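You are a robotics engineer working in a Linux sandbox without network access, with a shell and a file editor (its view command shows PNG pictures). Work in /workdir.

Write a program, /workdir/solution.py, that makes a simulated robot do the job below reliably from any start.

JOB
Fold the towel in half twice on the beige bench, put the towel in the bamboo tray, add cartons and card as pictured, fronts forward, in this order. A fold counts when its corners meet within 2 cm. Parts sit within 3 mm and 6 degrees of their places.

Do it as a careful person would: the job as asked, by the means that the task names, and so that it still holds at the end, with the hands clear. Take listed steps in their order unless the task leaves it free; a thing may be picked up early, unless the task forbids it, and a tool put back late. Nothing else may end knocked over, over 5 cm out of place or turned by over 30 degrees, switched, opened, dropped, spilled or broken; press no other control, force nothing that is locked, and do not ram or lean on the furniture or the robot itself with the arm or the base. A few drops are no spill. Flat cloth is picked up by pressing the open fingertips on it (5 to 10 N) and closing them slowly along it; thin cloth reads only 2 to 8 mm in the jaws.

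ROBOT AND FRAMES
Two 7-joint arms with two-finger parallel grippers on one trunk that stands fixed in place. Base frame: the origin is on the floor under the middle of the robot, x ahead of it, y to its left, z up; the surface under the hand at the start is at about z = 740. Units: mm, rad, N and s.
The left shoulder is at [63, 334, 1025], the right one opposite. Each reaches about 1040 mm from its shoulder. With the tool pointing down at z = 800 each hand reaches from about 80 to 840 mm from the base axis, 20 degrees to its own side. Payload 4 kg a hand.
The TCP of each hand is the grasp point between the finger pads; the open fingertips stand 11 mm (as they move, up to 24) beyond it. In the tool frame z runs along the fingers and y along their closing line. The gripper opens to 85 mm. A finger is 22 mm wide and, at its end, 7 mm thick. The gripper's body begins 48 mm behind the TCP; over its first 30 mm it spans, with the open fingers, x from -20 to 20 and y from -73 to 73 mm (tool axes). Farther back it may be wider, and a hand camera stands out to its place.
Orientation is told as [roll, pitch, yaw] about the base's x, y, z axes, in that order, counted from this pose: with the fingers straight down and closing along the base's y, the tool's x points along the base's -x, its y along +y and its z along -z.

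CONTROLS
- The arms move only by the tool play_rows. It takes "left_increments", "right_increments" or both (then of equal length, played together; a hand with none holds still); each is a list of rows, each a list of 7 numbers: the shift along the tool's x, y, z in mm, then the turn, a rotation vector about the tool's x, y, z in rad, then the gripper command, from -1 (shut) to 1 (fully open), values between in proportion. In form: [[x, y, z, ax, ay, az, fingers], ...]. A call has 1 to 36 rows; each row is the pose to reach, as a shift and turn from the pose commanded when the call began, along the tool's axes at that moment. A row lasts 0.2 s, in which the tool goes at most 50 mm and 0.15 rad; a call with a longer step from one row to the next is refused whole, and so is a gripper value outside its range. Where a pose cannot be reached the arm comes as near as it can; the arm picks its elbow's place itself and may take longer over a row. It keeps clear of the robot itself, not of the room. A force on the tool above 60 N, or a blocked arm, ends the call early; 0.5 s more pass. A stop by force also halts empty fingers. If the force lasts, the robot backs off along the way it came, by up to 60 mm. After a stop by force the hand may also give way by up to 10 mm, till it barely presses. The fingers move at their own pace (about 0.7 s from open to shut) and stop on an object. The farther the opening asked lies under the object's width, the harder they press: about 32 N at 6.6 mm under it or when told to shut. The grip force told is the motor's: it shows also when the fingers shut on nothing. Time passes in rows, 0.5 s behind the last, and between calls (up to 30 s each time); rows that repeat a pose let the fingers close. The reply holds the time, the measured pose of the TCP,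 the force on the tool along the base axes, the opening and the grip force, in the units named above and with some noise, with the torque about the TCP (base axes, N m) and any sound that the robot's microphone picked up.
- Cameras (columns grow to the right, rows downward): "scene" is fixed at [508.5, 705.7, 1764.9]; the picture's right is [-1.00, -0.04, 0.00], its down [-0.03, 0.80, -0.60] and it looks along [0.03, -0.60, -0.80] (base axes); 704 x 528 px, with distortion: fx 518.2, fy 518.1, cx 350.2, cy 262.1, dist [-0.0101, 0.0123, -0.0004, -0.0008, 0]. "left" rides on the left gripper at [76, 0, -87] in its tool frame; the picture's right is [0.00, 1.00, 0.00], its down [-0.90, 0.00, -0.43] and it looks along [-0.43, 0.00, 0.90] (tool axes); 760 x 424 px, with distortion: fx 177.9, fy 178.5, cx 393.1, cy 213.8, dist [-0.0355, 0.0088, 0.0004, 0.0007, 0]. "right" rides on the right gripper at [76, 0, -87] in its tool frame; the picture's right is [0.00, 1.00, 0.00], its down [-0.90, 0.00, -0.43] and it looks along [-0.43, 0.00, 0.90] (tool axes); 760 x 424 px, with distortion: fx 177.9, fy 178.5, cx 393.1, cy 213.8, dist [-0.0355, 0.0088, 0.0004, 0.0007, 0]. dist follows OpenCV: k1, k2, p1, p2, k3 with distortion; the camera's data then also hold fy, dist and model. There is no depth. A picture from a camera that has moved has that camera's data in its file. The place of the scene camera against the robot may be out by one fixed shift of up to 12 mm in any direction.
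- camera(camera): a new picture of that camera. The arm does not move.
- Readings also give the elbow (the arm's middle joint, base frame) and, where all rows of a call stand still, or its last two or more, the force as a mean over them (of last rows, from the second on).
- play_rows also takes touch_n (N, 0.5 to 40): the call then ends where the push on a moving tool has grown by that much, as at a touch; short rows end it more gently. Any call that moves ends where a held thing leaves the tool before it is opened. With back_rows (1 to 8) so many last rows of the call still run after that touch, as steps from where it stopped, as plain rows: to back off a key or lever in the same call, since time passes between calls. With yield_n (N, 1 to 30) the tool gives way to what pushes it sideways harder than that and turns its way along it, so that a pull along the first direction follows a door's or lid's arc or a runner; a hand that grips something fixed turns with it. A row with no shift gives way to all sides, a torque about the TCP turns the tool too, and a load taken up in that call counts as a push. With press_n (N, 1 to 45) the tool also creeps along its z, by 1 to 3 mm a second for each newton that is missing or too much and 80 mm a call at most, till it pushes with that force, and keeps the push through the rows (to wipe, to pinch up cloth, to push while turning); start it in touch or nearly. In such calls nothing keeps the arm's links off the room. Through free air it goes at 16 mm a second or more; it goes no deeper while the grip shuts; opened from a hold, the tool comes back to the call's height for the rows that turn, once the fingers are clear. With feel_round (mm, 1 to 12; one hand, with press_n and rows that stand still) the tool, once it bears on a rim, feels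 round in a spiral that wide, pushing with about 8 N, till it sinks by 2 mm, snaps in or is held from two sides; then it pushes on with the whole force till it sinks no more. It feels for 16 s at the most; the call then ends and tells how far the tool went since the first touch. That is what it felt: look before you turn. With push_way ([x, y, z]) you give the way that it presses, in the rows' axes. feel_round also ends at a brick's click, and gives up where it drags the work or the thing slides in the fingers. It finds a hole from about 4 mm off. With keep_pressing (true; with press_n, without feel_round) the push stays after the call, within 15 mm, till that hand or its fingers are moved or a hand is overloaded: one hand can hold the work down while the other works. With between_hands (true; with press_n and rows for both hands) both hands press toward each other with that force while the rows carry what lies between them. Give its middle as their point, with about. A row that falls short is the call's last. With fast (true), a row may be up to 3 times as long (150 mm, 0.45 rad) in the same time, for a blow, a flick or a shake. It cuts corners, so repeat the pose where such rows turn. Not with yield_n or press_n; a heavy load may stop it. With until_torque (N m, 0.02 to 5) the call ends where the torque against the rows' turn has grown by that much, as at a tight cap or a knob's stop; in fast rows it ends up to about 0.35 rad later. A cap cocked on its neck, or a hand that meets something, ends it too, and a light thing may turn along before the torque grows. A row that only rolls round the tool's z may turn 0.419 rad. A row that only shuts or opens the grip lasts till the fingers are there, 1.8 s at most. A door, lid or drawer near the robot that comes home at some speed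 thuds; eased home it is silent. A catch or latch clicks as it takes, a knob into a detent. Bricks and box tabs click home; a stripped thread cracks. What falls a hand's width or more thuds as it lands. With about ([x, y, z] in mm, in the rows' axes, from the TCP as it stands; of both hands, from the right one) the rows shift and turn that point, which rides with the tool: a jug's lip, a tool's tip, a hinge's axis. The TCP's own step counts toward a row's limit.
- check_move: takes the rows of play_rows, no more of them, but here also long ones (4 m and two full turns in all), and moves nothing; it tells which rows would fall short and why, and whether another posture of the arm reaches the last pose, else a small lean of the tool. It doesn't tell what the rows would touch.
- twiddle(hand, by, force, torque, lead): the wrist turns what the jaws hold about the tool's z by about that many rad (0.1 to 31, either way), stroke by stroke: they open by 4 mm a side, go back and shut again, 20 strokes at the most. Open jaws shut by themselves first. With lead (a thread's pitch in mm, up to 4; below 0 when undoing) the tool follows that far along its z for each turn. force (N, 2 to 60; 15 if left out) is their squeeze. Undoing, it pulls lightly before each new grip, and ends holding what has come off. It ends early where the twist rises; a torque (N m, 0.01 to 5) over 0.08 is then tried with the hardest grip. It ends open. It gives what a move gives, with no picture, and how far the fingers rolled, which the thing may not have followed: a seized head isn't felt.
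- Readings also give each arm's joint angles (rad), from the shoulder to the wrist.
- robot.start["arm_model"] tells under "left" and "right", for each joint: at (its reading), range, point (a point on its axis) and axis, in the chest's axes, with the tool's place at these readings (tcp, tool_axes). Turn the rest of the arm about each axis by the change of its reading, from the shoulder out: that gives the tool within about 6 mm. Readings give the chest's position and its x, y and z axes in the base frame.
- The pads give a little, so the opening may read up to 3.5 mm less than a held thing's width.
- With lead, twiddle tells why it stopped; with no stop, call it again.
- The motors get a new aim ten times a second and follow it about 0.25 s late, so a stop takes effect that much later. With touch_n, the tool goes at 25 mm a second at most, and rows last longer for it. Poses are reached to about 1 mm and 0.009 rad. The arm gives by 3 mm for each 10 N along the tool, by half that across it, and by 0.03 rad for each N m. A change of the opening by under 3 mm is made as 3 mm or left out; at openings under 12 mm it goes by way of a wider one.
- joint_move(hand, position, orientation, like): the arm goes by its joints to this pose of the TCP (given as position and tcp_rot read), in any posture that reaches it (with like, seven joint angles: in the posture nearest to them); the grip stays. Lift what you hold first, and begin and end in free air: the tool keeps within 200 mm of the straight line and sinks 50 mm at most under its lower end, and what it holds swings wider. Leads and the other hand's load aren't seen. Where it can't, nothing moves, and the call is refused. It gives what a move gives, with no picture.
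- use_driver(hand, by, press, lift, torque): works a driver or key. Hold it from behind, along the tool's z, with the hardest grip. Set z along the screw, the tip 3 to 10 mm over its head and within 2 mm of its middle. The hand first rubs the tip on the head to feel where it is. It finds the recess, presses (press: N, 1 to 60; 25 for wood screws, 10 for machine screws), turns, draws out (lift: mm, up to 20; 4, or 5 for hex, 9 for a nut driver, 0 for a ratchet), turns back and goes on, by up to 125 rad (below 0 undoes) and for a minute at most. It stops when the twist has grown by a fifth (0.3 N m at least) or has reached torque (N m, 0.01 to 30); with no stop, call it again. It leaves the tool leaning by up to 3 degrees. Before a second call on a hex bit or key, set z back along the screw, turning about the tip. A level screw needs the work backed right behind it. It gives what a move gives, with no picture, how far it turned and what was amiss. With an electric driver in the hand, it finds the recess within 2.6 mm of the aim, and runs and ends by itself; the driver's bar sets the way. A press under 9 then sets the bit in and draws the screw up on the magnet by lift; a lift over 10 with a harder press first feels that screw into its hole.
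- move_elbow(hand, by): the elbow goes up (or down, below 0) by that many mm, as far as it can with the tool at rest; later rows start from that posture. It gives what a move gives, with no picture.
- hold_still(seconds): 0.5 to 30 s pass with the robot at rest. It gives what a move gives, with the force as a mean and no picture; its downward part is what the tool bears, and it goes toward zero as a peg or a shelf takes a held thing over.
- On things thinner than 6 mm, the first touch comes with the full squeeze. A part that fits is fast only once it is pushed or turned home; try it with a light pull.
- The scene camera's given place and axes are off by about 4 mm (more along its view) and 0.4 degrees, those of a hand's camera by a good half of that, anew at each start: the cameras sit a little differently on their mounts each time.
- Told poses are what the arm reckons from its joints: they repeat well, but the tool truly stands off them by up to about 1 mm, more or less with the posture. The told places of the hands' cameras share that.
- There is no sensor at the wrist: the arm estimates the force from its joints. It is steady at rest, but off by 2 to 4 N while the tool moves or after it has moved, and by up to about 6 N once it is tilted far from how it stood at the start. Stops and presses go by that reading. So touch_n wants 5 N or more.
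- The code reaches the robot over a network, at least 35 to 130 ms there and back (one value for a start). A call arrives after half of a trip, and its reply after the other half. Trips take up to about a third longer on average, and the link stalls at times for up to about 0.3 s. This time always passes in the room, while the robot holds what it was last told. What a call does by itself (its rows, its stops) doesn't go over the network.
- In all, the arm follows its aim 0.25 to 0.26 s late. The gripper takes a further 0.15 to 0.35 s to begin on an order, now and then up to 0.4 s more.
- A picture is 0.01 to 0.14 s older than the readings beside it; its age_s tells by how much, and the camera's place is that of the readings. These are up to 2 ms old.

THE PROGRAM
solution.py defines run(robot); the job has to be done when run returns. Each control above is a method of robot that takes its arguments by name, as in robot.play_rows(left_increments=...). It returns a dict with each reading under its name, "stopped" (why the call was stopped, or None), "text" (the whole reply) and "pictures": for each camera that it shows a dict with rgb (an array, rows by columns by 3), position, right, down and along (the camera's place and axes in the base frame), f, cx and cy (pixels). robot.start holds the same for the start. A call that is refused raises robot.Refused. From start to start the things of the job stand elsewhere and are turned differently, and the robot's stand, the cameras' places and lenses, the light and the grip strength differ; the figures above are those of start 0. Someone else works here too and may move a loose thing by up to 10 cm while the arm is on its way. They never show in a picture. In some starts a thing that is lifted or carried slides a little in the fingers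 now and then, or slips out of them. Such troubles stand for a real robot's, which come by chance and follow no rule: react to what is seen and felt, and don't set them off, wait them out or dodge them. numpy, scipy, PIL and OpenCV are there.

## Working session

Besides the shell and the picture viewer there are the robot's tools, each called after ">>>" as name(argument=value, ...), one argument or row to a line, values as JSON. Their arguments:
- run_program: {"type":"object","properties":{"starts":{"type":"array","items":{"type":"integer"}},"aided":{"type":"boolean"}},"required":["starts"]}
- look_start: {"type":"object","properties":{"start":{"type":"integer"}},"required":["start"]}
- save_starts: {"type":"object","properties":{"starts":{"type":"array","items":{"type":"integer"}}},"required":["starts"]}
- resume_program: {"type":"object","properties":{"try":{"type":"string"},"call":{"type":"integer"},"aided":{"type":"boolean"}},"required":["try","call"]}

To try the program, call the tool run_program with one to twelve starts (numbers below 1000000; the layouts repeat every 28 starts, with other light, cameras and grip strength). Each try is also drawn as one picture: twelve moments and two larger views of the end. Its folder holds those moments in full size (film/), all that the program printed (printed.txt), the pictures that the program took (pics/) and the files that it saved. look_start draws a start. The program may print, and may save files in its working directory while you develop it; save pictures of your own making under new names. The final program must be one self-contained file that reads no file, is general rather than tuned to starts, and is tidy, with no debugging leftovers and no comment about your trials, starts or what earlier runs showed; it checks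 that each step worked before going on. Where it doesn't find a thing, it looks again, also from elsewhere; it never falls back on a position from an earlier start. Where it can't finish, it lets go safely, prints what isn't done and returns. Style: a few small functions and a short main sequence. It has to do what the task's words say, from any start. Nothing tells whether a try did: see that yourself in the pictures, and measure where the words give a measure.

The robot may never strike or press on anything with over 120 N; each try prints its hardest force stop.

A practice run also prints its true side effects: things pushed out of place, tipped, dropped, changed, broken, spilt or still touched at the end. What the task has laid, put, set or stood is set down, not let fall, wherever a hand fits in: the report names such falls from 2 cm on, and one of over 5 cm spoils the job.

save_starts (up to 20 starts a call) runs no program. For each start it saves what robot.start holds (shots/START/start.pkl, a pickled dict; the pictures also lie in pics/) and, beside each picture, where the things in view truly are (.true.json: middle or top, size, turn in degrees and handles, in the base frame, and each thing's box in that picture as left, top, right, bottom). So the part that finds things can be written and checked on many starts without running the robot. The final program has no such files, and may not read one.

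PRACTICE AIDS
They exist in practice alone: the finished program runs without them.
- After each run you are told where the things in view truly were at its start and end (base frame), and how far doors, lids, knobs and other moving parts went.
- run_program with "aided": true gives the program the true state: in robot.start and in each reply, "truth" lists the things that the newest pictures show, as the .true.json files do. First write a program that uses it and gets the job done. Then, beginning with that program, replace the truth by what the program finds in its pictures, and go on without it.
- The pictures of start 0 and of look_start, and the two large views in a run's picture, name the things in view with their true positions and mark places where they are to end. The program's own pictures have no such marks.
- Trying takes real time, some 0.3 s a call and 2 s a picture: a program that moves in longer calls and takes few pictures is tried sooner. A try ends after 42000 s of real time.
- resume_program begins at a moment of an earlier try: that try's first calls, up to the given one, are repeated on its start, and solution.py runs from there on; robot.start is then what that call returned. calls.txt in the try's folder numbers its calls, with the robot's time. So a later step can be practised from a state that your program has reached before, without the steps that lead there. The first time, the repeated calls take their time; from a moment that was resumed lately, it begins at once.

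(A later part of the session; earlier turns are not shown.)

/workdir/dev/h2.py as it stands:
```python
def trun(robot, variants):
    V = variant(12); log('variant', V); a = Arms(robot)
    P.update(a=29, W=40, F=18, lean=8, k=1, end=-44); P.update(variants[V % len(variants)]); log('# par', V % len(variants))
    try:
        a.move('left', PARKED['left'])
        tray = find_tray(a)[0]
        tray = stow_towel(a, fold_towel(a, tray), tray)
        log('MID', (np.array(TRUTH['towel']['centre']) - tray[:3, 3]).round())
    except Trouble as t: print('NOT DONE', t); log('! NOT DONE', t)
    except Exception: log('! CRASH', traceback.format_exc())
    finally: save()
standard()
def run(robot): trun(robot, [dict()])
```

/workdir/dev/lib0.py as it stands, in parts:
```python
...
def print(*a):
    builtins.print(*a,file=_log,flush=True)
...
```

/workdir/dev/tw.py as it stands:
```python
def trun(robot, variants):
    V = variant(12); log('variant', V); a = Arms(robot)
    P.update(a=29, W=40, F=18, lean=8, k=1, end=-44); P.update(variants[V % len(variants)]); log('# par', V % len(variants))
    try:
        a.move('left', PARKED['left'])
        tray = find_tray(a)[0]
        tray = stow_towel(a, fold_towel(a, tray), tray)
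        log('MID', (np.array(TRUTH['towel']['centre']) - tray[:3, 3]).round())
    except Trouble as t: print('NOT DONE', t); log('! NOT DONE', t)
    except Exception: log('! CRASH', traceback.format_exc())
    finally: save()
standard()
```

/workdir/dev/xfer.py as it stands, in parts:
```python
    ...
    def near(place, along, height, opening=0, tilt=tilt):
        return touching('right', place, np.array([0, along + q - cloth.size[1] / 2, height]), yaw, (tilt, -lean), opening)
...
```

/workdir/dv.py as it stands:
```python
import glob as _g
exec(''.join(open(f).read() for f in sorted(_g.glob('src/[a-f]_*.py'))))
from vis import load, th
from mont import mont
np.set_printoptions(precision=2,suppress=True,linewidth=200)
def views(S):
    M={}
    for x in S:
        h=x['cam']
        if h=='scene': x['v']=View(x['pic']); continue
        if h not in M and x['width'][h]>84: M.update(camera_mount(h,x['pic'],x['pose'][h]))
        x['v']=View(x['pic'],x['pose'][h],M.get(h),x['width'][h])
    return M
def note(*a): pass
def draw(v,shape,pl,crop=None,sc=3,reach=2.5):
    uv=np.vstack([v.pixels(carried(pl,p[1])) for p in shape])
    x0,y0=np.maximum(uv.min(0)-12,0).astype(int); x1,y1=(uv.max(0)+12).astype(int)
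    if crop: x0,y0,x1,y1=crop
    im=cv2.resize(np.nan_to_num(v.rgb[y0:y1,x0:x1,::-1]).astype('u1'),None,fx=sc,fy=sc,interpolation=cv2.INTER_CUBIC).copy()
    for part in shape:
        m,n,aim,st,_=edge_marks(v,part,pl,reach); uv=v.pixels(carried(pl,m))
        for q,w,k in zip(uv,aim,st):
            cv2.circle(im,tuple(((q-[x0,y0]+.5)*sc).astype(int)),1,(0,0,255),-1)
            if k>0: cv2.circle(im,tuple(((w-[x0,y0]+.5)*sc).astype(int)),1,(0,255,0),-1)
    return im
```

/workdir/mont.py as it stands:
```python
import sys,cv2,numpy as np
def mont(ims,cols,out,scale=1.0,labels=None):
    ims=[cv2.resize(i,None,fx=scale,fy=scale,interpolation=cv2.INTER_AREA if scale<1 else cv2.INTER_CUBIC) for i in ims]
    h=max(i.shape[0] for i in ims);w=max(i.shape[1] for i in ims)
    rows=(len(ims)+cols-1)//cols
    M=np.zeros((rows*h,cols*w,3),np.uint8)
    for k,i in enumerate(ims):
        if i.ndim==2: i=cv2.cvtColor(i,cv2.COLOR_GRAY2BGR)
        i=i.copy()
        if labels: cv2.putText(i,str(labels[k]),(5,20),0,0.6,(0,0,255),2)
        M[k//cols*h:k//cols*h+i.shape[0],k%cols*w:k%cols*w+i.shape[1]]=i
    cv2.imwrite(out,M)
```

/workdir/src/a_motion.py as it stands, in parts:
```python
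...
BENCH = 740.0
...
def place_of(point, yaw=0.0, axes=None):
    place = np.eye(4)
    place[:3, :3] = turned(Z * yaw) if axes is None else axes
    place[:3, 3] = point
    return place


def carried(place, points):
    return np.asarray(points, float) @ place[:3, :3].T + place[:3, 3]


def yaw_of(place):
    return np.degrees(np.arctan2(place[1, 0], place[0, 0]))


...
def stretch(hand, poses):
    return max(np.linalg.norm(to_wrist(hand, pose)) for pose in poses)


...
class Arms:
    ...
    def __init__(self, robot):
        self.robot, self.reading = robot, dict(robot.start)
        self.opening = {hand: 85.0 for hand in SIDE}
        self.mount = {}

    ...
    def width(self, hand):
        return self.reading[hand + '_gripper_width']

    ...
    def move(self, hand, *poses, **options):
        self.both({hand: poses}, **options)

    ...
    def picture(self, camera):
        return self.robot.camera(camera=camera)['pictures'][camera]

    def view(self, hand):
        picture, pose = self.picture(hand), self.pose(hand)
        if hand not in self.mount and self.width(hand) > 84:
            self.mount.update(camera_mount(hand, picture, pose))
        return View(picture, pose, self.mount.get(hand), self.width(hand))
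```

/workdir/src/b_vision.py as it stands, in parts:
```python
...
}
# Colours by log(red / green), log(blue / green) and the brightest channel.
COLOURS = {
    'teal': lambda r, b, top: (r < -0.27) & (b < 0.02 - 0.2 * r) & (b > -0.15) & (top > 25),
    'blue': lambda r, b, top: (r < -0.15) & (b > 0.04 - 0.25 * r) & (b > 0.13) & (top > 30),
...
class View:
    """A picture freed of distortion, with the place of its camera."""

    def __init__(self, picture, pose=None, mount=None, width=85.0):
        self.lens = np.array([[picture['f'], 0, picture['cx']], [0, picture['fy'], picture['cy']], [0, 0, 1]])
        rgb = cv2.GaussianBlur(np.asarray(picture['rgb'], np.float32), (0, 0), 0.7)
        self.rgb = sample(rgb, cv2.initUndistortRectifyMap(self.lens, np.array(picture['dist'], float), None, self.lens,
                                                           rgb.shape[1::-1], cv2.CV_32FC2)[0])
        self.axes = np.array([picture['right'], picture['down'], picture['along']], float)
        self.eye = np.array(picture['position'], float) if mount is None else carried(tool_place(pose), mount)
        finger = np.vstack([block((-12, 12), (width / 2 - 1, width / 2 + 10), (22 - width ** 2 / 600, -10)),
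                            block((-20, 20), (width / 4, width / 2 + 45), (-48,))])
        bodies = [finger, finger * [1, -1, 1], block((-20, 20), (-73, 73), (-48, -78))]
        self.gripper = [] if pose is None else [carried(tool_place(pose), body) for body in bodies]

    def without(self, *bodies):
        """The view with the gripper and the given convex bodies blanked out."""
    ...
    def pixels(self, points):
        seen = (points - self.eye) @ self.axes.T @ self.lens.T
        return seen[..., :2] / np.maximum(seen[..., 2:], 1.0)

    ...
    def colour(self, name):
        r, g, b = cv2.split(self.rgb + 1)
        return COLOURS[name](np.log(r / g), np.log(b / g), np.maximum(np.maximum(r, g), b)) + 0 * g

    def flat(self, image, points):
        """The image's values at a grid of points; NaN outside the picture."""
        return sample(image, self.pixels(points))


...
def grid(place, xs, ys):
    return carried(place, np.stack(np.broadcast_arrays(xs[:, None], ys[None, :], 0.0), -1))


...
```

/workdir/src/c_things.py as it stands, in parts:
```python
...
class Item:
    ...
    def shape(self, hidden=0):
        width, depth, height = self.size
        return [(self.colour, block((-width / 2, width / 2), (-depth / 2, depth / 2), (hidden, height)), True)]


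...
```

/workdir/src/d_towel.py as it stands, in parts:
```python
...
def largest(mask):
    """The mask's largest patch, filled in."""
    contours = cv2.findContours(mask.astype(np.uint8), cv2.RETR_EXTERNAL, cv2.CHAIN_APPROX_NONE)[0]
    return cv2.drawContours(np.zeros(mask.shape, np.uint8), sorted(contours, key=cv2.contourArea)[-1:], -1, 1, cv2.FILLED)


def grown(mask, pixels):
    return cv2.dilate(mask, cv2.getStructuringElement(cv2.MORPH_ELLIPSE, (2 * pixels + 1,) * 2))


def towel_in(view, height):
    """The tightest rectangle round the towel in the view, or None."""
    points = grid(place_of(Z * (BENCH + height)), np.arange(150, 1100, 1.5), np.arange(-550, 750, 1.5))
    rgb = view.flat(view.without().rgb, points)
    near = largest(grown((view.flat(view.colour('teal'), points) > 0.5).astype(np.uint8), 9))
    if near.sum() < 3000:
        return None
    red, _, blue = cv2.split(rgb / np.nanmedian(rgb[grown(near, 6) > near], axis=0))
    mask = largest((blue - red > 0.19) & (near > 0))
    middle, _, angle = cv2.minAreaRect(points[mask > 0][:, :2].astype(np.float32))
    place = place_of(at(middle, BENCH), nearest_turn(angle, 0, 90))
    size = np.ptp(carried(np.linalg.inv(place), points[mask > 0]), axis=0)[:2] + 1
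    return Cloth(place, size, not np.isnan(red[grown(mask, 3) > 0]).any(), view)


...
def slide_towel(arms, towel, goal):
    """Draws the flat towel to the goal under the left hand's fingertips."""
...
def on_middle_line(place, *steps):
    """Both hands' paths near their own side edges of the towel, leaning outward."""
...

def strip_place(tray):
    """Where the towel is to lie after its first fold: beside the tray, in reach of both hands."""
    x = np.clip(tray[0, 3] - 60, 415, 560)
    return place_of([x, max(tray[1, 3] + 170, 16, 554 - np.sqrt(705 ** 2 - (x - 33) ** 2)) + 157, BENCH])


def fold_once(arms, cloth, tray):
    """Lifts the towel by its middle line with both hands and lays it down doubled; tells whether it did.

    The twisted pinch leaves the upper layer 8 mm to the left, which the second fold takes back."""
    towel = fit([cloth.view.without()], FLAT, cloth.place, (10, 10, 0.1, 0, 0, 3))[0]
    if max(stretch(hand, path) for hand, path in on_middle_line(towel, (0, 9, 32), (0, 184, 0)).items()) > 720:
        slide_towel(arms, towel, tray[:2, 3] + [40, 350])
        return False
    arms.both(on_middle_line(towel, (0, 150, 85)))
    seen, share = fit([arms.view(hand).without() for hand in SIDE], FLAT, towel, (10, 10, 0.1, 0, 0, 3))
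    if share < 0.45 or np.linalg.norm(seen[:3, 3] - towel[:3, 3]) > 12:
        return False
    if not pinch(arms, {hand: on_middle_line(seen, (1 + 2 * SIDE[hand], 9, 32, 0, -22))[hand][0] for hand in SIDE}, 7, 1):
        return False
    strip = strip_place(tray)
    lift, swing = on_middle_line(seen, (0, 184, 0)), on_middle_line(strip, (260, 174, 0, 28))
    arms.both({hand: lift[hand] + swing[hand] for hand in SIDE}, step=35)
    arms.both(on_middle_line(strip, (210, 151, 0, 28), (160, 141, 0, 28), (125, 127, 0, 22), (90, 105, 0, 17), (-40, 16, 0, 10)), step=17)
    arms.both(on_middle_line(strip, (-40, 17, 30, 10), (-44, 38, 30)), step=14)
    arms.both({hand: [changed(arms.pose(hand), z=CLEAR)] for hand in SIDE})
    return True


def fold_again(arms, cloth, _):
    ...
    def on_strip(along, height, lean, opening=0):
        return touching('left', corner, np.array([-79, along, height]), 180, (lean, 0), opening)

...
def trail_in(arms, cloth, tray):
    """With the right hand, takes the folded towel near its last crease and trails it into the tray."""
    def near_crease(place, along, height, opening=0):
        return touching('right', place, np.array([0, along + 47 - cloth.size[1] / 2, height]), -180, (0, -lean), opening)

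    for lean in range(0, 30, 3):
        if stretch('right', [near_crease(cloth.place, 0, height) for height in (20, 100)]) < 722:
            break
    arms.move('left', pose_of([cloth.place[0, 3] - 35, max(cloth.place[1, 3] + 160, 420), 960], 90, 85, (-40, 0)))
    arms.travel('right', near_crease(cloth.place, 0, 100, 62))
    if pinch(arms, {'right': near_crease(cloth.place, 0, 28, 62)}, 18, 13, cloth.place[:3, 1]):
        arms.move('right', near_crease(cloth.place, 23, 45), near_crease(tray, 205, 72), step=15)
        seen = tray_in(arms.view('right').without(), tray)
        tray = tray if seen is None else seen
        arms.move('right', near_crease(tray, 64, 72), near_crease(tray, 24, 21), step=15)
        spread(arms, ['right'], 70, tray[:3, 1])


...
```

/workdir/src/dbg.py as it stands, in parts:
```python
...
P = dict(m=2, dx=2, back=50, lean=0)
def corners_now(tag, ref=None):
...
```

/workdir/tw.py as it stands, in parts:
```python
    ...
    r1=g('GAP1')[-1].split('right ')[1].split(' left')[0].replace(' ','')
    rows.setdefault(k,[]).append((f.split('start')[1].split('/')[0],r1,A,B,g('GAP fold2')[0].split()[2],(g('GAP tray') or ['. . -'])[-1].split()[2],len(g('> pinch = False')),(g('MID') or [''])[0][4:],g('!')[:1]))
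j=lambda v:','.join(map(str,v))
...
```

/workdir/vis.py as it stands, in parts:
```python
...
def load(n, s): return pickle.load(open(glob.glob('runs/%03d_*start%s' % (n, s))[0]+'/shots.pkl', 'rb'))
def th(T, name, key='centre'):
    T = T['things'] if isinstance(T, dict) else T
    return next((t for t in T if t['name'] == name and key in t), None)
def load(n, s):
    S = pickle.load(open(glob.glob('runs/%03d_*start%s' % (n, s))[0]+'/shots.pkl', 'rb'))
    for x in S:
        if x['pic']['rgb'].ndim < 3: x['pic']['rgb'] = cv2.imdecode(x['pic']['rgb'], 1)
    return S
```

```bash
cd /workdir && cat > /tmp/a.py <<'E'
exec(open('dv.py').read())
S=load(29,18); views(S); x=S[-1]; v=x['v']
points = grid(place_of(Z * (BENCH + 15)), np.arange(150, 1100, 1.5), np.arange(-550, 750, 1.5))
m=(v.flat(v.colour('teal'), points) > 0.5).astype(np.uint8)
mont([x['pic']['rgb'][...,::-1].copy(),(np.nan_to_num(v.colour('teal'))*255).astype('u1')],2,'v/a.png',0.9)
print(m.sum(), v.rgb[150,390], v.rgb[60,200])
import json
for s in range(28):
    T=json.load(open(_g.glob('shots/%d/pics/*scene.true.json'%s)[0])); T=T['things'] if isinstance(T,dict) else T
    t=th(T,'towel'); b=th(T,'bamboo tray'); O=np.array(t['own_corners']); e=O[3]-O[0]
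    print(s,[int(b['centre'][0]-21),int(b['centre'][1])],np.array(t['centre'][:2],int).tolist(),int(np.degrees(np.arctan2(e[1],e[0]))),end='; ')
E
python3 /tmp/a.py
```

```text
11952 [ 48.27 136.11 148.46] [181.19 196.83 177.06]
0 [573, -252] [617, 112] 15; 1 [473, -252] [524, 121] 14; 2 [573, -252] [651, 139] 18; 3 [473, -252] [526, 126] 12; 4 [473, -202] [578, 143] 15; Traceback (most recent call last):
  File "/tmp/a.py", line 11, in <module>
    print(s,[int(b['centre'][0]-21),int(b['centre'][1])],np.array(t['centre'][:2],int).tolist(),int(np.degrees(np.arctan2(e[1],e[0]))),end='; ')
                 ~^^^^^^^^^^
TypeError: 'NoneType' object is not subscriptable
```

View /workdir/v/a.png

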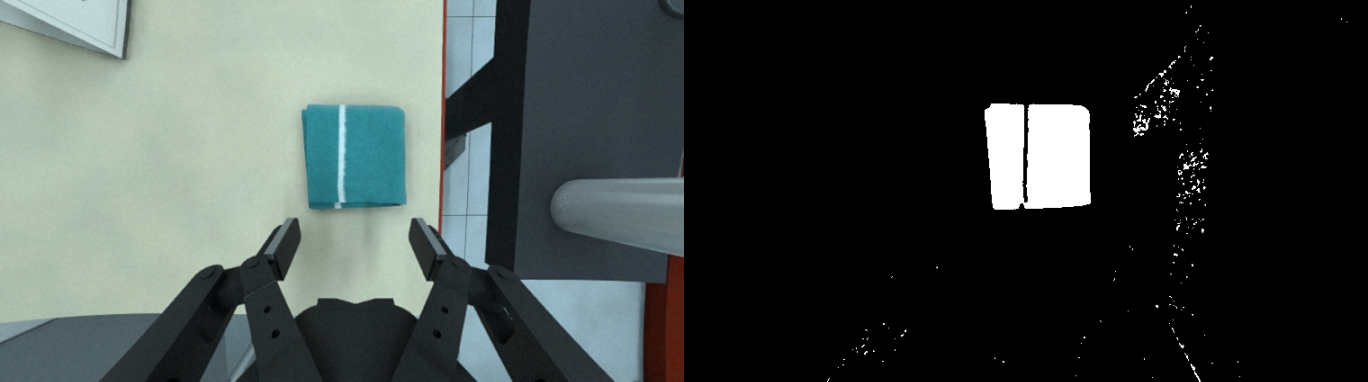

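```bash
cd /workdir && cat > /tmp/a.py <<'E'
exec(open('dv.py').read())
R=[]
for f in sorted(_g.glob('runs/02[4-9]_*/shots.pkl')):
    n=int(f[5:8]); s=f.split('start')[1].split('/')[0]
    S=load(n,s)
    for cam in('left','right'):
      for x in S:
        t=x['truth'] and th(x['truth'],'towel')
        if x['cam']!=cam or not t or not x['tag'].startswith('view:f'): continue
        v=View(x['pic'],x['pose'][cam]); c=np.array(t['centre'],float)
        a=v.flat(v.without().rgb,grid(place_of(c),np.arange(-60,60,3.),np.arange(-60,60,3.))); a=np.nanmedian(a.reshape(-1,3),0)
        b=v.flat(v.without().rgb,grid(place_of(at(c,740)+[200,0,0]),np.arange(0,60,3.),np.arange(-160,160,3.))); b=np.nanmedian(b.reshape(-1,3),0)
        R.append([np.log(a[0]/a[1]),np.log(a[2]/a[1]),a.max(),np.log(b[0]/b[1]),np.log(b[2]/b[1]),b.max()]); break
R=np.array(R); print(len(R)); print(np.nanpercentile(R,[0,2,10,50,90,98,100],axis=0))
import json
for s in range(28):
    T=json.load(open(_g.glob('shots/%d/pics/*scene.true.json'%s)[0])); T=T['things'] if isinstance(T,dict) else T
    t=th(T,'towel'); b=th(T,'bamboo tray'); 
    if not b: continue
    O=np.array(t['own_corners']); e=O[3]-O[0]
    print(s,[int(b['centre'][0]-21),int(b['centre'][1])],(np.array(t['centre'][:2])-b['centre'][:2]+[21,0]).astype(int).tolist(),int(np.degrees(np.arctan2(e[1],e[0]))),end='; ')
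E
python3 /tmp/a.py 2>/dev/null
```

```text
143
[[ -1.05  -0.   101.42  -0.1   -0.18 152.37]
 [ -1.03  -0.   109.89  -0.09  -0.18 156.9 ]
 [ -0.98   0.   115.53  -0.04  -0.17 163.27]
 [ -0.92   0.05 132.09   0.    -0.13 190.25]
 [ -0.88   0.08 152.28   0.04  -0.1  213.85]
 [ -0.86   0.1  164.89   0.05  -0.08 234.39]
 [ -0.84   0.12 175.17   0.08  -0.07 235.27]]
0 [573, -252] [44, 364] 15; 1 [473, -252] [51, 373] 14; 2 [573, -252] [78, 391] 18; 3 [473, -252] [53, 378] 12; 4 [473, -202] [105, 345] 15; 6 [523, -202] [100, 367] 4; 7 [423, -202] [81, 406] 11; 8 [523, -252] [86, 377] 12; 9 [423, -302] [71, 419] 5; 10 [423, -102] [84, 340] 8; 11 [473, -302] [42, 370] 0; 12 [423, -252] [71, 398] -9; 13 [423, -152] [71, 333] -5; 14 [623, -152] [124, 377] 6; 15 [623, -202] [54, 387] -4; 16 [423, -102] [64, 409] 15; 17 [523, -152] [83, 362] -11; 18 [473, -152] [43, 318] 3; 19 [473, -252] [67, 393] 3; 20 [523, -202] [39, 348] -2; 21 [423, -252] [25, 327] 0; 22 [473, -102] [94, 390] 18; 23 [523, -102] [89, 365] 2; 24 [523, -202] [45, 340] 6; 25 [473, -102] [28, 347] 10; 26 [523, -252] [38, 381] 5; 27 [423, -102] [34, 363] 12; 
```

```bash
cd /workdir && cat > /tmp/a.py <<'E'
exec(open('dv.py').read())
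import pickle
def cast(v):
    rgb=v.flat(v.without().rgb,grid(place_of(Z*BENCH),np.arange(480,1000,8.),np.arange(-300,550,8.))).reshape(-1,3)+1
    t=np.log(rgb/rgb[:,1:2]); ok=(rgb[:,1]>100)&(abs(t[:,0])<0.17)&(abs(t[:,2]+0.13)<0.14)
    return np.median(t[ok],0)[[0,2]],ok.sum()
NM={'pink':('small cream carton',CREAM),'blue':('large wash carton',WASH),'yellow':('price card',CARD)}
R={k:[] for k in [*NM,'bamboo']}
for f in sorted(_g.glob('runs/02[4-9]_*/shots.pkl')):
    n=int(f[5:8]); s=f.split('start')[1].split('/')[0]
    x=load(n,s)[0]; v=View(x['pic'],x['pose']['right']); c,cnt=cast(v)
    for k,(nm,it) in NM.items():
        t=th(x['truth'],nm)
        if not t: continue
        pl=place_of(at(t['centre'],740+it.rest[0]),t['yaw']); m=np.zeros(v.rgb.shape[:2],'u1')
        cv2.fillConvexPoly(m,cv2.convexHull(v.pixels(carried(pl,it.shape(it.rest[1])[0][1])).round().astype('i4')),1); m=cv2.erode(m,np.ones((3,3),'u1'))>0
        m&=~np.isnan(v.without().rgb[...,0])
        if m.sum()<60: continue
        a=np.median(v.rgb[m],0)+1; R[k].append([np.log(a[0]/a[1]),np.log(a[2]/a[1]),*c,np.nanmean(v.colour(k)[m]),cnt])
    b=th(x['truth'],'bamboo tray')
    if b:
        a=np.nanmedian(v.flat(v.without().rgb,grid(place_of(np.array(b['centre'])+[0,0,15]),np.arange(85,145,2.),np.arange(-100,-80,2.))).reshape(-1,3),0)+1
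        R['bamboo'].append([np.log(a[0]/a[1]),np.log(a[2]/a[1]),*c,0,cnt])
for k in R:
    A=np.array(R[k]); A=A[~np.isnan(A).any(1)]; print(k,len(A),'min cnt',A[:,5].min(),'cast',A[:,2:4].mean(0),A[:,2:4].std(0))
    for nm,B in(('raw',A[:,:2]),('wb',A[:,:2]-A[:,2:4]+[0,-0.13])): print('  ',nm,'r',np.percentile(B[:,0],[0,10,50,90,100]),'b',np.percentile(B[:,1],[0,10,50,90,100]),'r+b',np.percentile(B.sum(1),[0,10,50]))
    print('   share',np.percentile(A[:,4],[0,5,10,50]))
E
python3 /tmp/a.py 2>/dev/null
```

```text
pink 72 min cnt 716.0 cast [-0.   -0.11] [0.03 0.03]
   raw r [-0.01  0.03  0.08  0.12  0.15] b [-0.    0.02  0.08  0.12  0.16] r+b [0.06 0.09 0.15]
   wb r [0.04 0.05 0.07 0.1  0.12] b [0.   0.02 0.06 0.1  0.12] r+b [0.07 0.08 0.14]
   share [0.6  0.71 0.75 0.87]
blue 72 min cnt 716.0 cast [-0.   -0.11] [0.03 0.03]
   raw r [-0.52 -0.49 -0.38 -0.28 -0.23] b [0.03 0.07 0.18 0.26 0.33] r+b [-0.38 -0.32 -0.22]
   wb r [-0.54 -0.48 -0.37 -0.3  -0.22] b [0.04 0.09 0.14 0.26 0.31] r+b [-0.4  -0.35 -0.23]
   share [0.38 0.41 0.49 0.72]
yellow 69 min cnt 716.0 cast [-0.   -0.11] [0.03 0.03]
   raw r [0.04 0.09 0.15 0.19 0.21] b [-1.03 -0.98 -0.85 -0.61 -0.55] r+b [-0.86 -0.81 -0.7 ]
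   wb r [0.09 0.1  0.15 0.17 0.19] b [-1.02 -0.98 -0.86 -0.65 -0.57] r+b [-0.86 -0.82 -0.71]
   share [0.38 0.49 0.5  0.69]
bamboo 72 min cnt 716.0 cast [-0.   -0.11] [0.03 0.03]
   raw r [0.05 0.07 0.12 0.15 0.17] b [-0.47 -0.43 -0.39 -0.32 -0.28] r+b [-0.35 -0.31 -0.26]
   wb r [0.1  0.1  0.12 0.13 0.15] b [-0.49 -0.44 -0.4  -0.36 -0.33] r+b [-0.34 -0.32 -0.28]
   share [0. 0. 0. 0.]
```

```bash
cd /workdir && python3 - <<'E'
s=open('src/a_motion.py').read()
s=s.replace("self.mount = {}","self.mount, self.gain = {}, {}")
s=s.replace("""        return View(picture, pose, self.mount.get(hand), self.width(hand))
""","""        if hand not in self.gain:
            self.gain.update(white_balance(hand, View(picture, pose)))
        return View(picture, pose, self.mount.get(hand), self.width(hand), self.gain.get(hand, 1))
""")
open('src/a_motion.py','w').write(s)
s=open('src/b_vision.py').read()
s=s.replace("mount=None, width=85.0):","mount=None, width=85.0, gain=1):").replace("np.asarray(picture['rgb'], np.float32), (0, 0)","np.float32(picture['rgb']) * np.float32(gain), (0, 0)")
s=s.replace("(r < -0.27) & (b < 0.02 - 0.2 * r)","(r < -0.5) & (b < 0.02 - 0.2 * r)")
s+='''

def white_balance(hand, view):
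    """{hand: the gains that give the bench its own colour in that camera}; empty if the view shows too little of it."""
    rgb = view.flat(view.without().rgb, grid(place_of(Z * BENCH), np.arange(480, 1000, 8), np.arange(-300, 550, 8))) + 1
    tint = rgb / rgb[..., 1:2] / BEIGE
    bench = (rgb[..., 1] > 90) & (np.abs(tint - 1).max(axis=2) < 0.17)
    return {hand: 1 / np.median(tint[bench], axis=0)} if bench.sum() > 300 else {}
'''
s=s.replace("# Colours by log","BEIGE = np.array([1, 1, 0.895])\n# Colours by log")
open('src/b_vision.py','w').write(s)
s=open('src/d_towel.py').read()
s=s.replace("""    if near.sum() < 3000:
        return None
    red, _, blue = cv2.split(rgb / np.nanmedian(rgb[grown(near, 6) > near], axis=0))
    mask = largest((blue - red > 0.19) & (near > 0))
""","""    red, _, blue = cv2.split(rgb / np.nanmedian(rgb[grown(near, 6) > near], axis=0))
    mask = largest((blue - red > 0.19) & (near > 0))
    if mask.sum() < 2000:
        return None
""")
s=s.replace("""    if max(stretch(hand, path) for hand, path in on_middle_line(towel, (0, 9, 32), (0, 184, 0)).items()) > 720:
        slide_towel(arms, towel, tray[:2, 3] + [40, 350])
""","""    if stretch_to_lift(towel) > 720:
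        goals = [place_of(tray[:3, 3] + [x, y, 0], yaw_of(towel)) for x in (40, 20, 0) for y in (350, 330, 310)]
        slide_towel(arms, towel, min(goals, key=lambda goal: max(stretch_to_lift(goal), 706))[:3, 3])
""")
s=s.replace('''def strip_place(tray):''','''def stretch_to_lift(towel):
    return max(stretch(hand, path) for hand, path in on_middle_line(towel, (0, 9, 32), (0, 184, 0)).items())


def strip_place(tray):''')
s=s.replace("np.array([-79, along, height])","np.array([P['off'], along, height])")
s=s.replace("""        arms.move('right', near_crease(tray, 64, 72), near_crease(tray, 24, 21), step=15)
""","""        arms.move('right', *[near_crease(tray, *step) for step in P['path']], step=15)
        arms.picture('left'); corners_now('laid')
""")
open('src/d_towel.py','w').write(s)
s=open('dv.py').read()
s=s.replace("M={}","M={};G={}").replace("        x['v']=View(x['pic'],x['pose'][h],M.get(h),x['width'][h])","        if h not in G: G.update(white_balance(h,View(x['pic'],x['pose'][h])))\n        x['v']=View(x['pic'],x['pose'][h],M.get(h),x['width'][h],G.get(h,1))")
open('dv.py','w').write(s)
s=open('tw.py').read()
s=s.replace("g('!')[:1]))","g('!')[:1] or (g('GAP laid') and 'laid '+','.join(map(str,(rel(g('GAP laid')[-1])-A)[:,1])))))")
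open('tw.py','w').write(s)
E
cat > /tmp/a.py <<'E'
exec(open('dv.py').read())
for tx in (573,623):
  for ty in (-302,-202,-152,-102):
    out=[]
    for yaw in(-18,0,18):
        goals=[place_of([tx+x,ty+y,740],yaw) for x in (40,20,0) for y in (350,330,310)]
        g=min(goals,key=lambda g:max(stretch_to_lift(g),706)); out.append(((g[:2,3]-[tx,ty]).astype(int).tolist(),int(stretch_to_lift(g))))
    print(tx,ty,out)
S=load(29,18); views(S); print(towel_in(S[-1]['v'],15)[:3])
E
python3 /tmp/a.py; sed -i "s/k=1, end=-44)/k=1, end=-44, off=-79, path=[(125, 72), (85, 30), (16, 21)])/" dev/tw.py; cat dev/tw.py > dev/h2.py; echo "def run(robot): trun(robot, [dict(off=-55)])" >> dev/h2.py; ./build.sh h2
```

```text
573 -302 [([40, 350], 663), ([40, 350], 604), ([40, 350], 677)]
573 -202 [([40, 350], 663), ([40, 350], 634), ([40, 330], 699)]
573 -152 [([40, 350], 668), ([40, 350], 654), ([20, 330], 699)]
573 -102 [([40, 350], 677), ([40, 350], 678), ([0, 330], 704)]
623 -302 [([20, 350], 691), ([40, 350], 650), ([20, 350], 705)]
623 -202 [([20, 350], 691), ([40, 350], 678), ([0, 310], 702)]
623 -152 [([20, 350], 696), ([40, 350], 697), ([0, 310], 718)]
623 -102 [([20, 350], 705), ([40, 310], 701), ([0, 310], 737)]
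(array([[  1.  ,  -0.03,   0.  , 447.09],
       [  0.03,   1.  ,   0.  , 247.53],
       [  0.  ,   0.  ,   1.  , 740.  ],
       [  0.  ,   0.  ,   0.  ,   1.  ]]), array([164.56, 166.86]), True)
```

>>> run_program(
  starts=[14,18,24,25,26,27,29,31,32,35,36,38],
  aided=true,
)

```text
start 14: the program ran to its end; ended at 129 s after 60 calls; force stops 0; side effects: none; picture: runs/030_start14/film.png
truly, at the start (base frame, mm): towel middle [747.0, 225.0, 743.0], its own corners [[573.0, 363.0, 745.0], [608.0, 51.0, 743.0], [923.0, 89.0, 743.0], [887.0, 399.0, 743.0]], 100% lying open; beige bench top [865.0, 70.0, 740.0], turned -90.0 degrees; bamboo tray top [623.0, -152.0, 745.0], turned -90.0 degrees; price card middle [521.0, -297.0, 776.0], turned -176.0 degrees; small cream carton middle [690.0, -330.0, 785.0], turned 152.0 degrees; large wash carton middle [504.0, -381.0, 807.0], turned 176.0 degrees; price card rest middle [521.0, -297.0, 751.0], turned -176.0 degrees; bamboo tray middle [644.0, -152.0, 755.0], turned -90.0 degrees
truly, at the end (base frame, mm): towel middle [623.0, -144.0, 758.0], its own corners [[692.0, -62.0, 748.0], [697.0, -83.0, 769.0], [700.0, -71.0, 760.0], [693.0, -58.0, 754.0]], 26% lying open; beige bench top [865.0, 70.0, 740.0], turned -90.0 degrees; bamboo tray top [623.0, -152.0, 745.0], turned -90.0 degrees; price card middle [521.0, -297.0, 776.0], turned -176.0 degrees; small cream carton middle [690.0, -330.0, 785.0], turned 152.0 degrees; large wash carton middle [504.0, -381.0, 807.0], turned 176.0 degrees; bamboo tray middle [644.0, -152.0, 755.0], turned -90.0 degrees; price card rest middle [521.0, -297.0, 751.0], turned -176.0 degrees

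start 18: the program ran to its end; ended at 107 s after 52 calls; force stops 0; side effects: none; picture: runs/030_start18/film.png
truly, at the start (base frame, mm): towel middle [516.0, 166.0, 743.0], its own corners [[350.0, 314.0, 745.0], [367.0, 0.0, 743.0], [684.0, 20.0, 743.0], [666.0, 332.0, 743.0]], 100% lying open; beige bench top [715.0, 70.0, 740.0], turned -90.0 degrees; bamboo tray top [473.0, -152.0, 745.0], turned -90.0 degrees; price card middle [388.0, -304.0, 776.0], turned -175.0 degrees; small cream carton middle [583.0, -331.0, 785.0], turned 16.0 degrees; large wash carton middle [489.0, -342.0, 807.0], turned 11.0 degrees; bamboo tray middle [494.0, -152.0, 755.0], turned -90.0 degrees; price card rest middle [388.0, -304.0, 751.0], turned -175.0 degrees; header card middle [715.0, -589.0, 841.0], turned 0.0 degrees; leaflet middle [869.0, -140.0, 873.0], turned -104.0 degrees; card rest middle [715.0, -610.0, 755.0], turned 0.0 degrees
truly, at the end (base frame, mm): towel middle [477.0, -156.0, 759.0], its own corners [[541.0, -74.0, 748.0], [537.0, -86.0, 772.0], [540.0, -70.0, 760.0], [545.0, -70.0, 753.0]], 26% lying open; beige bench top [715.0, 70.0, 740.0], turned -90.0 degrees; bamboo tray top [473.0, -152.0, 745.0], turned -90.0 degrees; price card middle [388.0, -304.0, 776.0], turned -175.0 degrees; small cream carton middle [583.0, -331.0, 785.0], turned 16.0 degrees; large wash carton middle [489.0, -342.0, 807.0], turned 11.0 degrees; bamboo tray middle [493.0, -152.0, 755.0], turned -90.0 degrees; price card rest middle [388.0, -304.0, 751.0], turned -175.0 degrees; leaflet middle [869.0, -140.0, 873.0], turned -104.0 degrees

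start 24: the program ran to its end; ended at 110 s after 51 calls; force stops 0; side effects: none; picture: runs/030_start24/film.png
truly, at the start (base frame, mm): towel middle [568.0, 138.0, 743.0], its own corners [[395.0, 277.0, 745.0], [427.0, -35.0, 743.0], [743.0, 0.0, 743.0], [709.0, 311.0, 743.0]], 100% lying open; beige bench top [765.0, 20.0, 740.0], turned -90.0 degrees; bamboo tray top [523.0, -202.0, 745.0], turned -90.0 degrees; price card middle [418.0, -363.0, 776.0], turned 161.0 degrees; small cream carton middle [650.0, -415.0, 785.0], turned 19.0 degrees; large wash carton middle [538.0, -364.0, 807.0], turned 37.0 degrees; new bud box middle [680.0, -785.0, 778.0], turned -86.0 degrees; bamboo tray middle [544.0, -202.0, 755.0], turned -90.0 degrees
truly, at the end (base frame, mm): towel middle [526.0, -201.0, 758.0], its own corners [[592.0, -121.0, 748.0], [601.0, -135.0, 773.0], [601.0, -120.0, 759.0], [596.0, -121.0, 754.0]], 25% lying open; beige bench top [765.0, 20.0, 740.0], turned -90.0 degrees; bamboo tray top [523.0, -202.0, 745.0], turned -90.0 degrees; price card middle [418.0, -363.0, 776.0], turned 161.0 degrees; small cream carton middle [650.0, -415.0, 785.0], turned 19.0 degrees; large wash carton middle [538.0, -364.0, 807.0], turned 37.0 degrees; bamboo tray middle [543.0, -202.0, 755.0], turned -90.0 degrees; price card rest middle [418.0, -363.0, 751.0], turned 161.0 degrees; leaflet middle [918.0, -121.0, 873.0], turned -77.0 degrees

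start 25: the program ran to its end; ended at 112 s after 53 calls; force stops 0; side effects: none; picture: runs/030_start25/film.png
truly, at the start (base frame, mm): towel middle [501.0, 245.0, 743.0], its own corners [[319.0, 372.0, 745.0], [373.0, 63.0, 743.0], [685.0, 120.0, 743.0], [630.0, 428.0, 743.0]], 100% lying open; beige bench top [715.0, 120.0, 740.0], turned -90.0 degrees; bamboo tray top [473.0, -102.0, 745.0], turned -90.0 degrees; price card middle [409.0, -290.0, 776.0], turned -179.0 degrees; small cream carton middle [705.0, -201.0, 785.0], turned -178.0 degrees; large wash carton middle [557.0, -271.0, 807.0], turned -87.0 degrees; price card rest middle [409.0, -290.0, 751.0], turned -179.0 degrees; bamboo tray middle [494.0, -102.0, 755.0], turned -90.0 degrees; header card middle [715.0, -539.0, 841.0], turned 0.0 degrees
truly, at the end (base frame, mm): towel middle [474.0, -97.0, 761.0], its own corners [[542.0, -29.0, 748.0], [547.0, -33.0, 770.0], [550.0, -23.0, 758.0], [548.0, -24.0, 753.0]], 21% lying open; beige bench top [715.0, 120.0, 740.0], turned -90.0 degrees; bamboo tray top [473.0, -102.0, 745.0], turned -90.0 degrees; price card middle [409.0, -290.0, 776.0], turned -179.0 degrees; small cream carton middle [705.0, -201.0, 785.0], turned -178.0 degrees; large wash carton middle [557.0, -271.0, 807.0], turned -87.0 degrees; bamboo tray middle [494.0, -102.0, 755.0], turned -90.0 degrees; price card rest middle [409.0, -290.0, 751.0], turned -179.0 degrees

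start 26: the program ran to its end; ended at 121 s after 53 calls; force stops 0; side effects: none; picture: runs/030_start26/film.png
truly, at the start (base frame, mm): towel middle [561.0, 129.0, 743.0], its own corners [[389.0, 270.0, 745.0], [419.0, -43.0, 743.0], [735.0, -10.0, 743.0], [703.0, 301.0, 743.0]], 100% lying open; beige bench top [765.0, -30.0, 740.0], turned -90.0 degrees; bamboo tray top [523.0, -252.0, 745.0], turned -90.0 degrees; price card middle [415.0, -432.0, 776.0], turned -175.0 degrees; small cream carton middle [741.0, -414.0, 785.0], turned -52.0 degrees; large wash carton middle [558.0, -434.0, 807.0], turned -28.0 degrees; price card rest middle [415.0, -432.0, 751.0], turned -175.0 degrees; header card middle [765.0, -689.0, 841.0], turned 0.0 degrees; bamboo tray middle [544.0, -252.0, 755.0], turned -90.0 degrees; lane divider middle [765.0, -730.0, 798.0], turned 0.0 degrees; card rest middle [765.0, -710.0, 755.0], turned 0.0 degrees; new bud box middle [680.0, -835.0, 778.0], turned -86.0 degrees; new bud box middle [768.0, -835.0, 778.0], turned 93.0 degrees
truly, at the end (base frame, mm): towel middle [522.0, -255.0, 759.0], its own corners [[579.0, -164.0, 748.0], [580.0, -183.0, 774.0], [575.0, -163.0, 760.0], [580.0, -164.0, 754.0]], 25% lying open; beige bench top [765.0, -30.0, 740.0], turned -90.0 degrees; bamboo tray top [523.0, -252.0, 745.0], turned -90.0 degrees; price card middle [415.0, -432.0, 776.0], turned -175.0 degrees; small cream carton middle [741.0, -414.0, 785.0], turned -52.0 degrees; large wash carton middle [558.0, -434.0, 807.0], turned -28.0 degrees; bamboo tray middle [544.0, -252.0, 755.0], turned -90.0 degrees; price card rest middle [415.0, -432.0, 751.0], turned -175.0 degrees

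start 27: the program ran to its end; ended at 107 s after 52 calls; force stops 0; side effects: none; picture: runs/030_start27/film.png
truly, at the start (base frame, mm): towel middle [457.0, 261.0, 743.0], its own corners [[269.0, 380.0, 745.0], [336.0, 74.0, 743.0], [646.0, 144.0, 743.0], [578.0, 449.0, 743.0]], 100% lying open; beige bench top [665.0, 120.0, 740.0], turned -90.0 degrees; bamboo tray top [423.0, -102.0, 745.0], turned -90.0 degrees; price card middle [392.0, -263.0, 776.0], turned -167.0 degrees; small cream carton middle [638.0, -285.0, 785.0], turned 172.0 degrees; large wash carton middle [556.0, -251.0, 807.0], turned -78.0 degrees; price card rest middle [392.0, -263.0, 751.0], turned -167.0 degrees; bamboo tray middle [444.0, -102.0, 755.0], turned -90.0 degrees; header card middle [665.0, -539.0, 841.0], turned 0.0 degrees; card rest middle [665.0, -560.0, 755.0], turned 0.0 degrees; leaflet middle [846.0, 16.0, 873.0], turned -98.0 degrees
truly, at the end (base frame, mm): towel middle [422.0, -100.0, 759.0], its own corners [[488.0, -26.0, 748.0], [499.0, -37.0, 770.0], [497.0, -22.0, 758.0], [494.0, -22.0, 753.0]], 25% lying open; beige bench top [665.0, 120.0, 740.0], turned -90.0 degrees; bamboo tray top [423.0, -102.0, 745.0], turned -90.0 degrees; price card middle [392.0, -263.0, 776.0], turned -167.0 degrees; small cream carton middle [638.0, -285.0, 785.0], turned 172.0 degrees; large wash carton middle [556.0, -251.0, 807.0], turned -78.0 degrees; bamboo tray middle [444.0, -102.0, 755.0], turned -90.0 degrees; price card rest middle [392.0, -263.0, 751.0], turned -167.0 degrees

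start 29: the program ran to its end; ended at 114 s after 52 calls; force stops 0; side effects: none; picture: runs/030_start29/film.png
truly, at the start (base frame, mm): towel middle [524.0, 121.0, 743.0], its own corners [[333.0, 235.0, 745.0], [408.0, -69.0, 743.0], [716.0, 8.0, 743.0], [640.0, 312.0, 743.0]], 100% lying open; beige bench top [715.0, -30.0, 740.0], turned -90.0 degrees; bamboo tray top [473.0, -252.0, 745.0], turned -90.0 degrees; price card middle [403.0, -424.0, 776.0], turned 172.0 degrees; small cream carton middle [722.0, -379.0, 785.0], turned 31.0 degrees; large wash carton middle [497.0, -431.0, 807.0], turned 138.0 degrees; header card middle [715.0, -689.0, 841.0], turned 0.0 degrees; price card rest middle [403.0, -424.0, 751.0], turned 172.0 degrees; lane divider middle [715.0, -730.0, 798.0], turned 0.0 degrees; card rest middle [715.0, -710.0, 755.0], turned 0.0 degrees; new bud box middle [630.0, -835.0, 778.0], turned -86.0 degrees; bamboo tray middle [494.0, -252.0, 755.0], turned -90.0 degrees; new bud box middle [718.0, -835.0, 778.0], turned 93.0 degrees
truly, at the end (base frame, mm): towel middle [471.0, -253.0, 760.0], its own corners [[522.0, -159.0, 748.0], [523.0, -179.0, 775.0], [520.0, -159.0, 760.0], [525.0, -158.0, 754.0]], 25% lying open; beige bench top [715.0, -30.0, 740.0], turned -90.0 degrees; bamboo tray top [473.0, -252.0, 745.0], turned -90.0 degrees; price card middle [403.0, -424.0, 776.0], turned 172.0 degrees; small cream carton middle [722.0, -379.0, 785.0], turned 31.0 degrees; large wash carton middle [497.0, -431.0, 807.0], turned 138.0 degrees; bamboo tray middle [493.0, -252.0, 755.0], turned -90.0 degrees; price card rest middle [403.0, -424.0, 751.0], turned 172.0 degrees

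start 31: the program ran to its end; ended at 121 s after 54 calls; force stops 0; side effects: none; picture: runs/030_start31/film.png
truly, at the start (base frame, mm): towel middle [526.0, 126.0, 743.0], its own corners [[339.0, 245.0, 745.0], [405.0, -61.0, 743.0], [715.0, 8.0, 743.0], [647.0, 314.0, 743.0]], 100% lying open; beige bench top [715.0, -30.0, 740.0], turned -90.0 degrees; bamboo tray top [473.0, -252.0, 745.0], turned -90.0 degrees; price card middle [387.0, -425.0, 776.0], turned 162.0 degrees; small cream carton middle [663.0, -412.0, 785.0], turned 87.0 degrees; large wash carton middle [511.0, -424.0, 807.0], turned 144.0 degrees; price card rest middle [387.0, -425.0, 751.0], turned 162.0 degrees; bamboo tray middle [494.0, -252.0, 755.0], turned -90.0 degrees; header card middle [715.0, -689.0, 841.0], turned 0.0 degrees
truly, at the end (base frame, mm): towel middle [474.0, -253.0, 759.0], its own corners [[529.0, -165.0, 748.0], [532.0, -180.0, 776.0], [530.0, -160.0, 760.0], [533.0, -161.0, 753.0]], 25% lying open; beige bench top [715.0, -30.0, 740.0], turned -90.0 degrees; bamboo tray top [473.0, -252.0, 745.0], turned -90.0 degrees; price card middle [387.0, -425.0, 776.0], turned 162.0 degrees; small cream carton middle [663.0, -412.0, 785.0], turned 87.0 degrees; large wash carton middle [511.0, -424.0, 807.0], turned 144.0 degrees; bamboo tray middle [493.0, -252.0, 755.0], turned -90.0 degrees; price card rest middle [387.0, -425.0, 751.0], turned 162.0 degrees

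start 32: the program ran to its end; ended at 113 s after 53 calls; force stops 0; side effects: none; picture: runs/030_start32/film.png
truly, at the start (base frame, mm): towel middle [578.0, 143.0, 743.0], its own corners [[384.0, 252.0, 745.0], [468.0, -51.0, 743.0], [772.0, 36.0, 747.0], [688.0, 337.0, 743.0]], 100% lying open; beige bench top [715.0, 20.0, 740.0], turned -90.0 degrees; bamboo tray top [473.0, -202.0, 745.0], turned -90.0 degrees; price card middle [404.0, -374.0, 776.0], turned -147.0 degrees; small cream carton middle [732.0, -422.0, 785.0], turned -94.0 degrees; large wash carton middle [579.0, -371.0, 807.0], turned -95.0 degrees; new bud box middle [630.0, -785.0, 778.0], turned -86.0 degrees; header card middle [715.0, -639.0, 841.0], turned 0.0 degrees; price card rest middle [404.0, -374.0, 751.0], turned -147.0 degrees; bamboo tray middle [494.0, -202.0, 755.0], turned -90.0 degrees
truly, at the end (base frame, mm): towel middle [475.0, -199.0, 759.0], its own corners [[535.0, -110.0, 748.0], [534.0, -133.0, 775.0], [533.0, -108.0, 760.0], [537.0, -109.0, 754.0]], 25% lying open; beige bench top [715.0, 20.0, 740.0], turned -90.0 degrees; bamboo tray top [473.0, -202.0, 745.0], turned -90.0 degrees; price card middle [404.0, -374.0, 776.0], turned -147.0 degrees; small cream carton middle [732.0, -422.0, 785.0], turned -94.0 degrees; large wash carton middle [579.0, -371.0, 807.0], turned -95.0 degrees; bamboo tray middle [494.0, -202.0, 755.0], turned -90.0 degrees; price card rest middle [404.0, -374.0, 751.0], turned -147.0 degrees; leaflet middle [900.0, -142.0, 873.0], turned -74.0 degrees

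start 35: the program ran to its end; ended at 115 s after 53 calls; force stops 0; side effects: none; picture: runs/030_start35/film.png
truly, at the start (base frame, mm): towel middle [504.0, 204.0, 743.0], its own corners [[318.0, 326.0, 745.0], [381.0, 18.0, 743.0], [692.0, 84.0, 743.0], [627.0, 390.0, 743.0]], 100% lying open; beige bench top [665.0, 20.0, 740.0], turned -90.0 degrees; bamboo tray top [423.0, -202.0, 745.0], turned -90.0 degrees; price card middle [328.0, -382.0, 776.0], turned -167.0 degrees; small cream carton middle [472.0, -424.0, 785.0], turned -136.0 degrees; large wash carton middle [609.0, -399.0, 807.0], turned -103.0 degrees; header card middle [665.0, -639.0, 841.0], turned 0.0 degrees; bamboo tray middle [444.0, -202.0, 755.0], turned -90.0 degrees; price card rest middle [328.0, -382.0, 751.0], turned -167.0 degrees; lane divider middle [665.0, -680.0, 798.0], turned 0.0 degrees; card rest middle [665.0, -660.0, 755.0], turned 0.0 degrees
truly, at the end (base frame, mm): towel middle [425.0, -198.0, 758.0], its own corners [[496.0, -121.0, 748.0], [503.0, -136.0, 772.0], [502.0, -120.0, 759.0], [503.0, -122.0, 753.0]], 25% lying open; beige bench top [665.0, 20.0, 740.0], turned -90.0 degrees; bamboo tray top [423.0, -202.0, 745.0], turned -90.0 degrees; price card middle [328.0, -382.0, 776.0], turned -167.0 degrees; small cream carton middle [472.0, -424.0, 785.0], turned -136.0 degrees; large wash carton middle [609.0, -399.0, 807.0], turned -103.0 degrees; bamboo tray middle [444.0, -202.0, 755.0], turned -90.0 degrees; price card rest middle [328.0, -382.0, 751.0], turned -167.0 degrees

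start 36: the program ran to its end; ended at 115 s after 53 calls; force stops 0; side effects: none; picture: runs/030_start36/film.png
truly, at the start (base frame, mm): towel middle [609.0, 125.0, 743.0], its own corners [[422.0, 245.0, 745.0], [487.0, -62.0, 743.0], [798.0, 7.0, 743.0], [731.0, 312.0, 743.0]], 100% lying open; beige bench top [765.0, -30.0, 740.0], turned -90.0 degrees; bamboo tray top [523.0, -252.0, 745.0], turned -90.0 degrees; price card middle [487.0, -408.0, 776.0], turned 180.0 degrees; small cream carton middle [753.0, -345.0, 785.0], turned -110.0 degrees; large wash carton middle [617.0, -409.0, 807.0], turned -164.0 degrees; new bud box middle [680.0, -835.0, 778.0], turned -86.0 degrees
truly, at the end (base frame, mm): towel middle [522.0, -251.0, 761.0], its own corners [[595.0, -187.0, 748.0], [599.0, -189.0, 770.0], [600.0, -177.0, 759.0], [602.0, -180.0, 752.0]], 22% lying open; beige bench top [765.0, -30.0, 740.0], turned -90.0 degrees; bamboo tray top [523.0, -252.0, 745.0], turned -90.0 degrees; price card middle [487.0, -408.0, 776.0], turned 180.0 degrees; small cream carton middle [753.0, -345.0, 785.0], turned -110.0 degrees; large wash carton middle [617.0, -409.0, 807.0], turned -164.0 degrees; bamboo tray middle [544.0, -252.0, 755.0], turned -90.0 degrees; price card rest middle [487.0, -408.0, 751.0], turned 180.0 degrees

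start 38: the program ran to its end; ended at 117 s after 52 calls; force stops 0; side effects: none; picture: runs/030_start38/film.png
truly, at the start (base frame, mm): towel middle [507.0, 238.0, 743.0], its own corners [[329.0, 371.0, 745.0], [373.0, 60.0, 743.0], [687.0, 107.0, 743.0], [641.0, 416.0, 743.0]], 100% lying open; beige bench top [665.0, 120.0, 740.0], turned -90.0 degrees; bamboo tray top [423.0, -102.0, 745.0], turned -90.0 degrees; price card middle [335.0, -291.0, 776.0], turned 174.0 degrees; small cream carton middle [667.0, -275.0, 785.0], turned 3.0 degrees; large wash carton middle [585.0, -337.0, 807.0], turned 108.0 degrees; price card rest middle [335.0, -291.0, 751.0], turned 174.0 degrees; bamboo tray middle [444.0, -102.0, 755.0], turned -90.0 degrees; header card middle [665.0, -539.0, 841.0], turned 0.0 degrees
truly, at the end (base frame, mm): towel middle [427.0, -104.0, 759.0], its own corners [[492.0, -17.0, 748.0], [486.0, -39.0, 768.0], [489.0, -15.0, 760.0], [495.0, -16.0, 754.0]], 26% lying open; beige bench top [665.0, 120.0, 740.0], turned -90.0 degrees; bamboo tray top [423.0, -102.0, 745.0], turned -90.0 degrees; price card middle [335.0, -291.0, 776.0], turned 174.0 degrees; small cream carton middle [667.0, -275.0, 785.0], turned 3.0 degrees; large wash carton middle [585.0, -337.0, 807.0], turned 108.0 degrees; bamboo tray middle [444.0, -102.0, 755.0], turned -90.0 degrees; price card rest middle [335.0, -291.0, 751.0], turned 174.0 degrees
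```

```bash
cd /workdir; python3 tw.py 030
```

```text
variant ('030', '0')
   14 [3,8,7]    y -12,-4,7   x 8,7,5     z24 | dy -9,-5,-3   dx -3,1,-4    | 19 25  [ 0  7 18] laid -8,-5,-3
   18 [12,8,6]   y -10,8,8    x 2,5,6     z28 | dy -2,-4,-4   dx -6,-6,-2   | 18 18  [ 5 -4 19] laid -3,-4,-4
   24 [4,7,7]    y -3,9,7     x 10,6,4    z33 | dy -11,-8,-7  dx -1,3,0     | 13 17  [ 3  1 18] laid -9,-7,-6
   25 [4,8,7]    y 3,11,8     x 3,4,5     z27 | dy -7,-5,-3   dx 2,4,1      | 12 10  [ 0  4 21] laid -7,-4,-2
   26 [4,9,7]    y -13,8,7    x 2,-1,4    z33 | dy -6,-7,-7   dx -1,-3,-3   | 21 21  [-0 -3 20] laid -7,-7,-6
   27 [6,8,7]    y -10,5,8    x 8,7,6     z28 | dy -1,-1,-4   dx 3,2,0      | 18 16  [-2  0 18] laid 0,0,-3
   29 [4,8,7]    y -17,7,7    x 7,4,6     z36 | dy -3,-7,-6   dx -6,-6,-3   | 24 21  [-2 -1 20] laid -5,-8,-7
   31 [5,7,7]    y -15,5,6    x 6,5,7     z32 | dy 0,0,-2     dx -3,-4,-3   | 21 20  [ 1 -1 19] laid 0,0,-2
   32 [10,7,7]   y -19,8,7    x 7,6,6     z32 | dy -4,-6,-6   dx -8,-8,-4   | 27 25  [ 2  1 18] laid -5,-6,-6
   35 [5,6,7]    y -3,10,7    x 4,2,6     z30 | dy -12,-9,-8  dx 3,4,1      | 13 17  [ 2  3 19] laid -11,-9,-7
   36 [6,11,7]   y 0,12,10    x 2,1,3     z28 | dy -2,-2,-3   dx 2,4,4      | 12 12  [-1 -0 21] laid -1,-1,-2
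   38 [5,7,7]    y -16,8,5    x 1,3,6     z23 | dy -6,-6,-4   dx -7,-6,-3   | 24 25  [ 4 -4 19] laid -6,-6,-4
    fold y [-9.6  7.2  7.2] sd [6.9 3.9 1.2] x [5.  4.1 5.3] sd [2.9 2.4 1.1]
    move y [-5.2 -5.  -4.8] sd [3.8 2.7 1.9] x [-2.1 -1.2 -1.3] sd [3.9 4.5 2.4]
```

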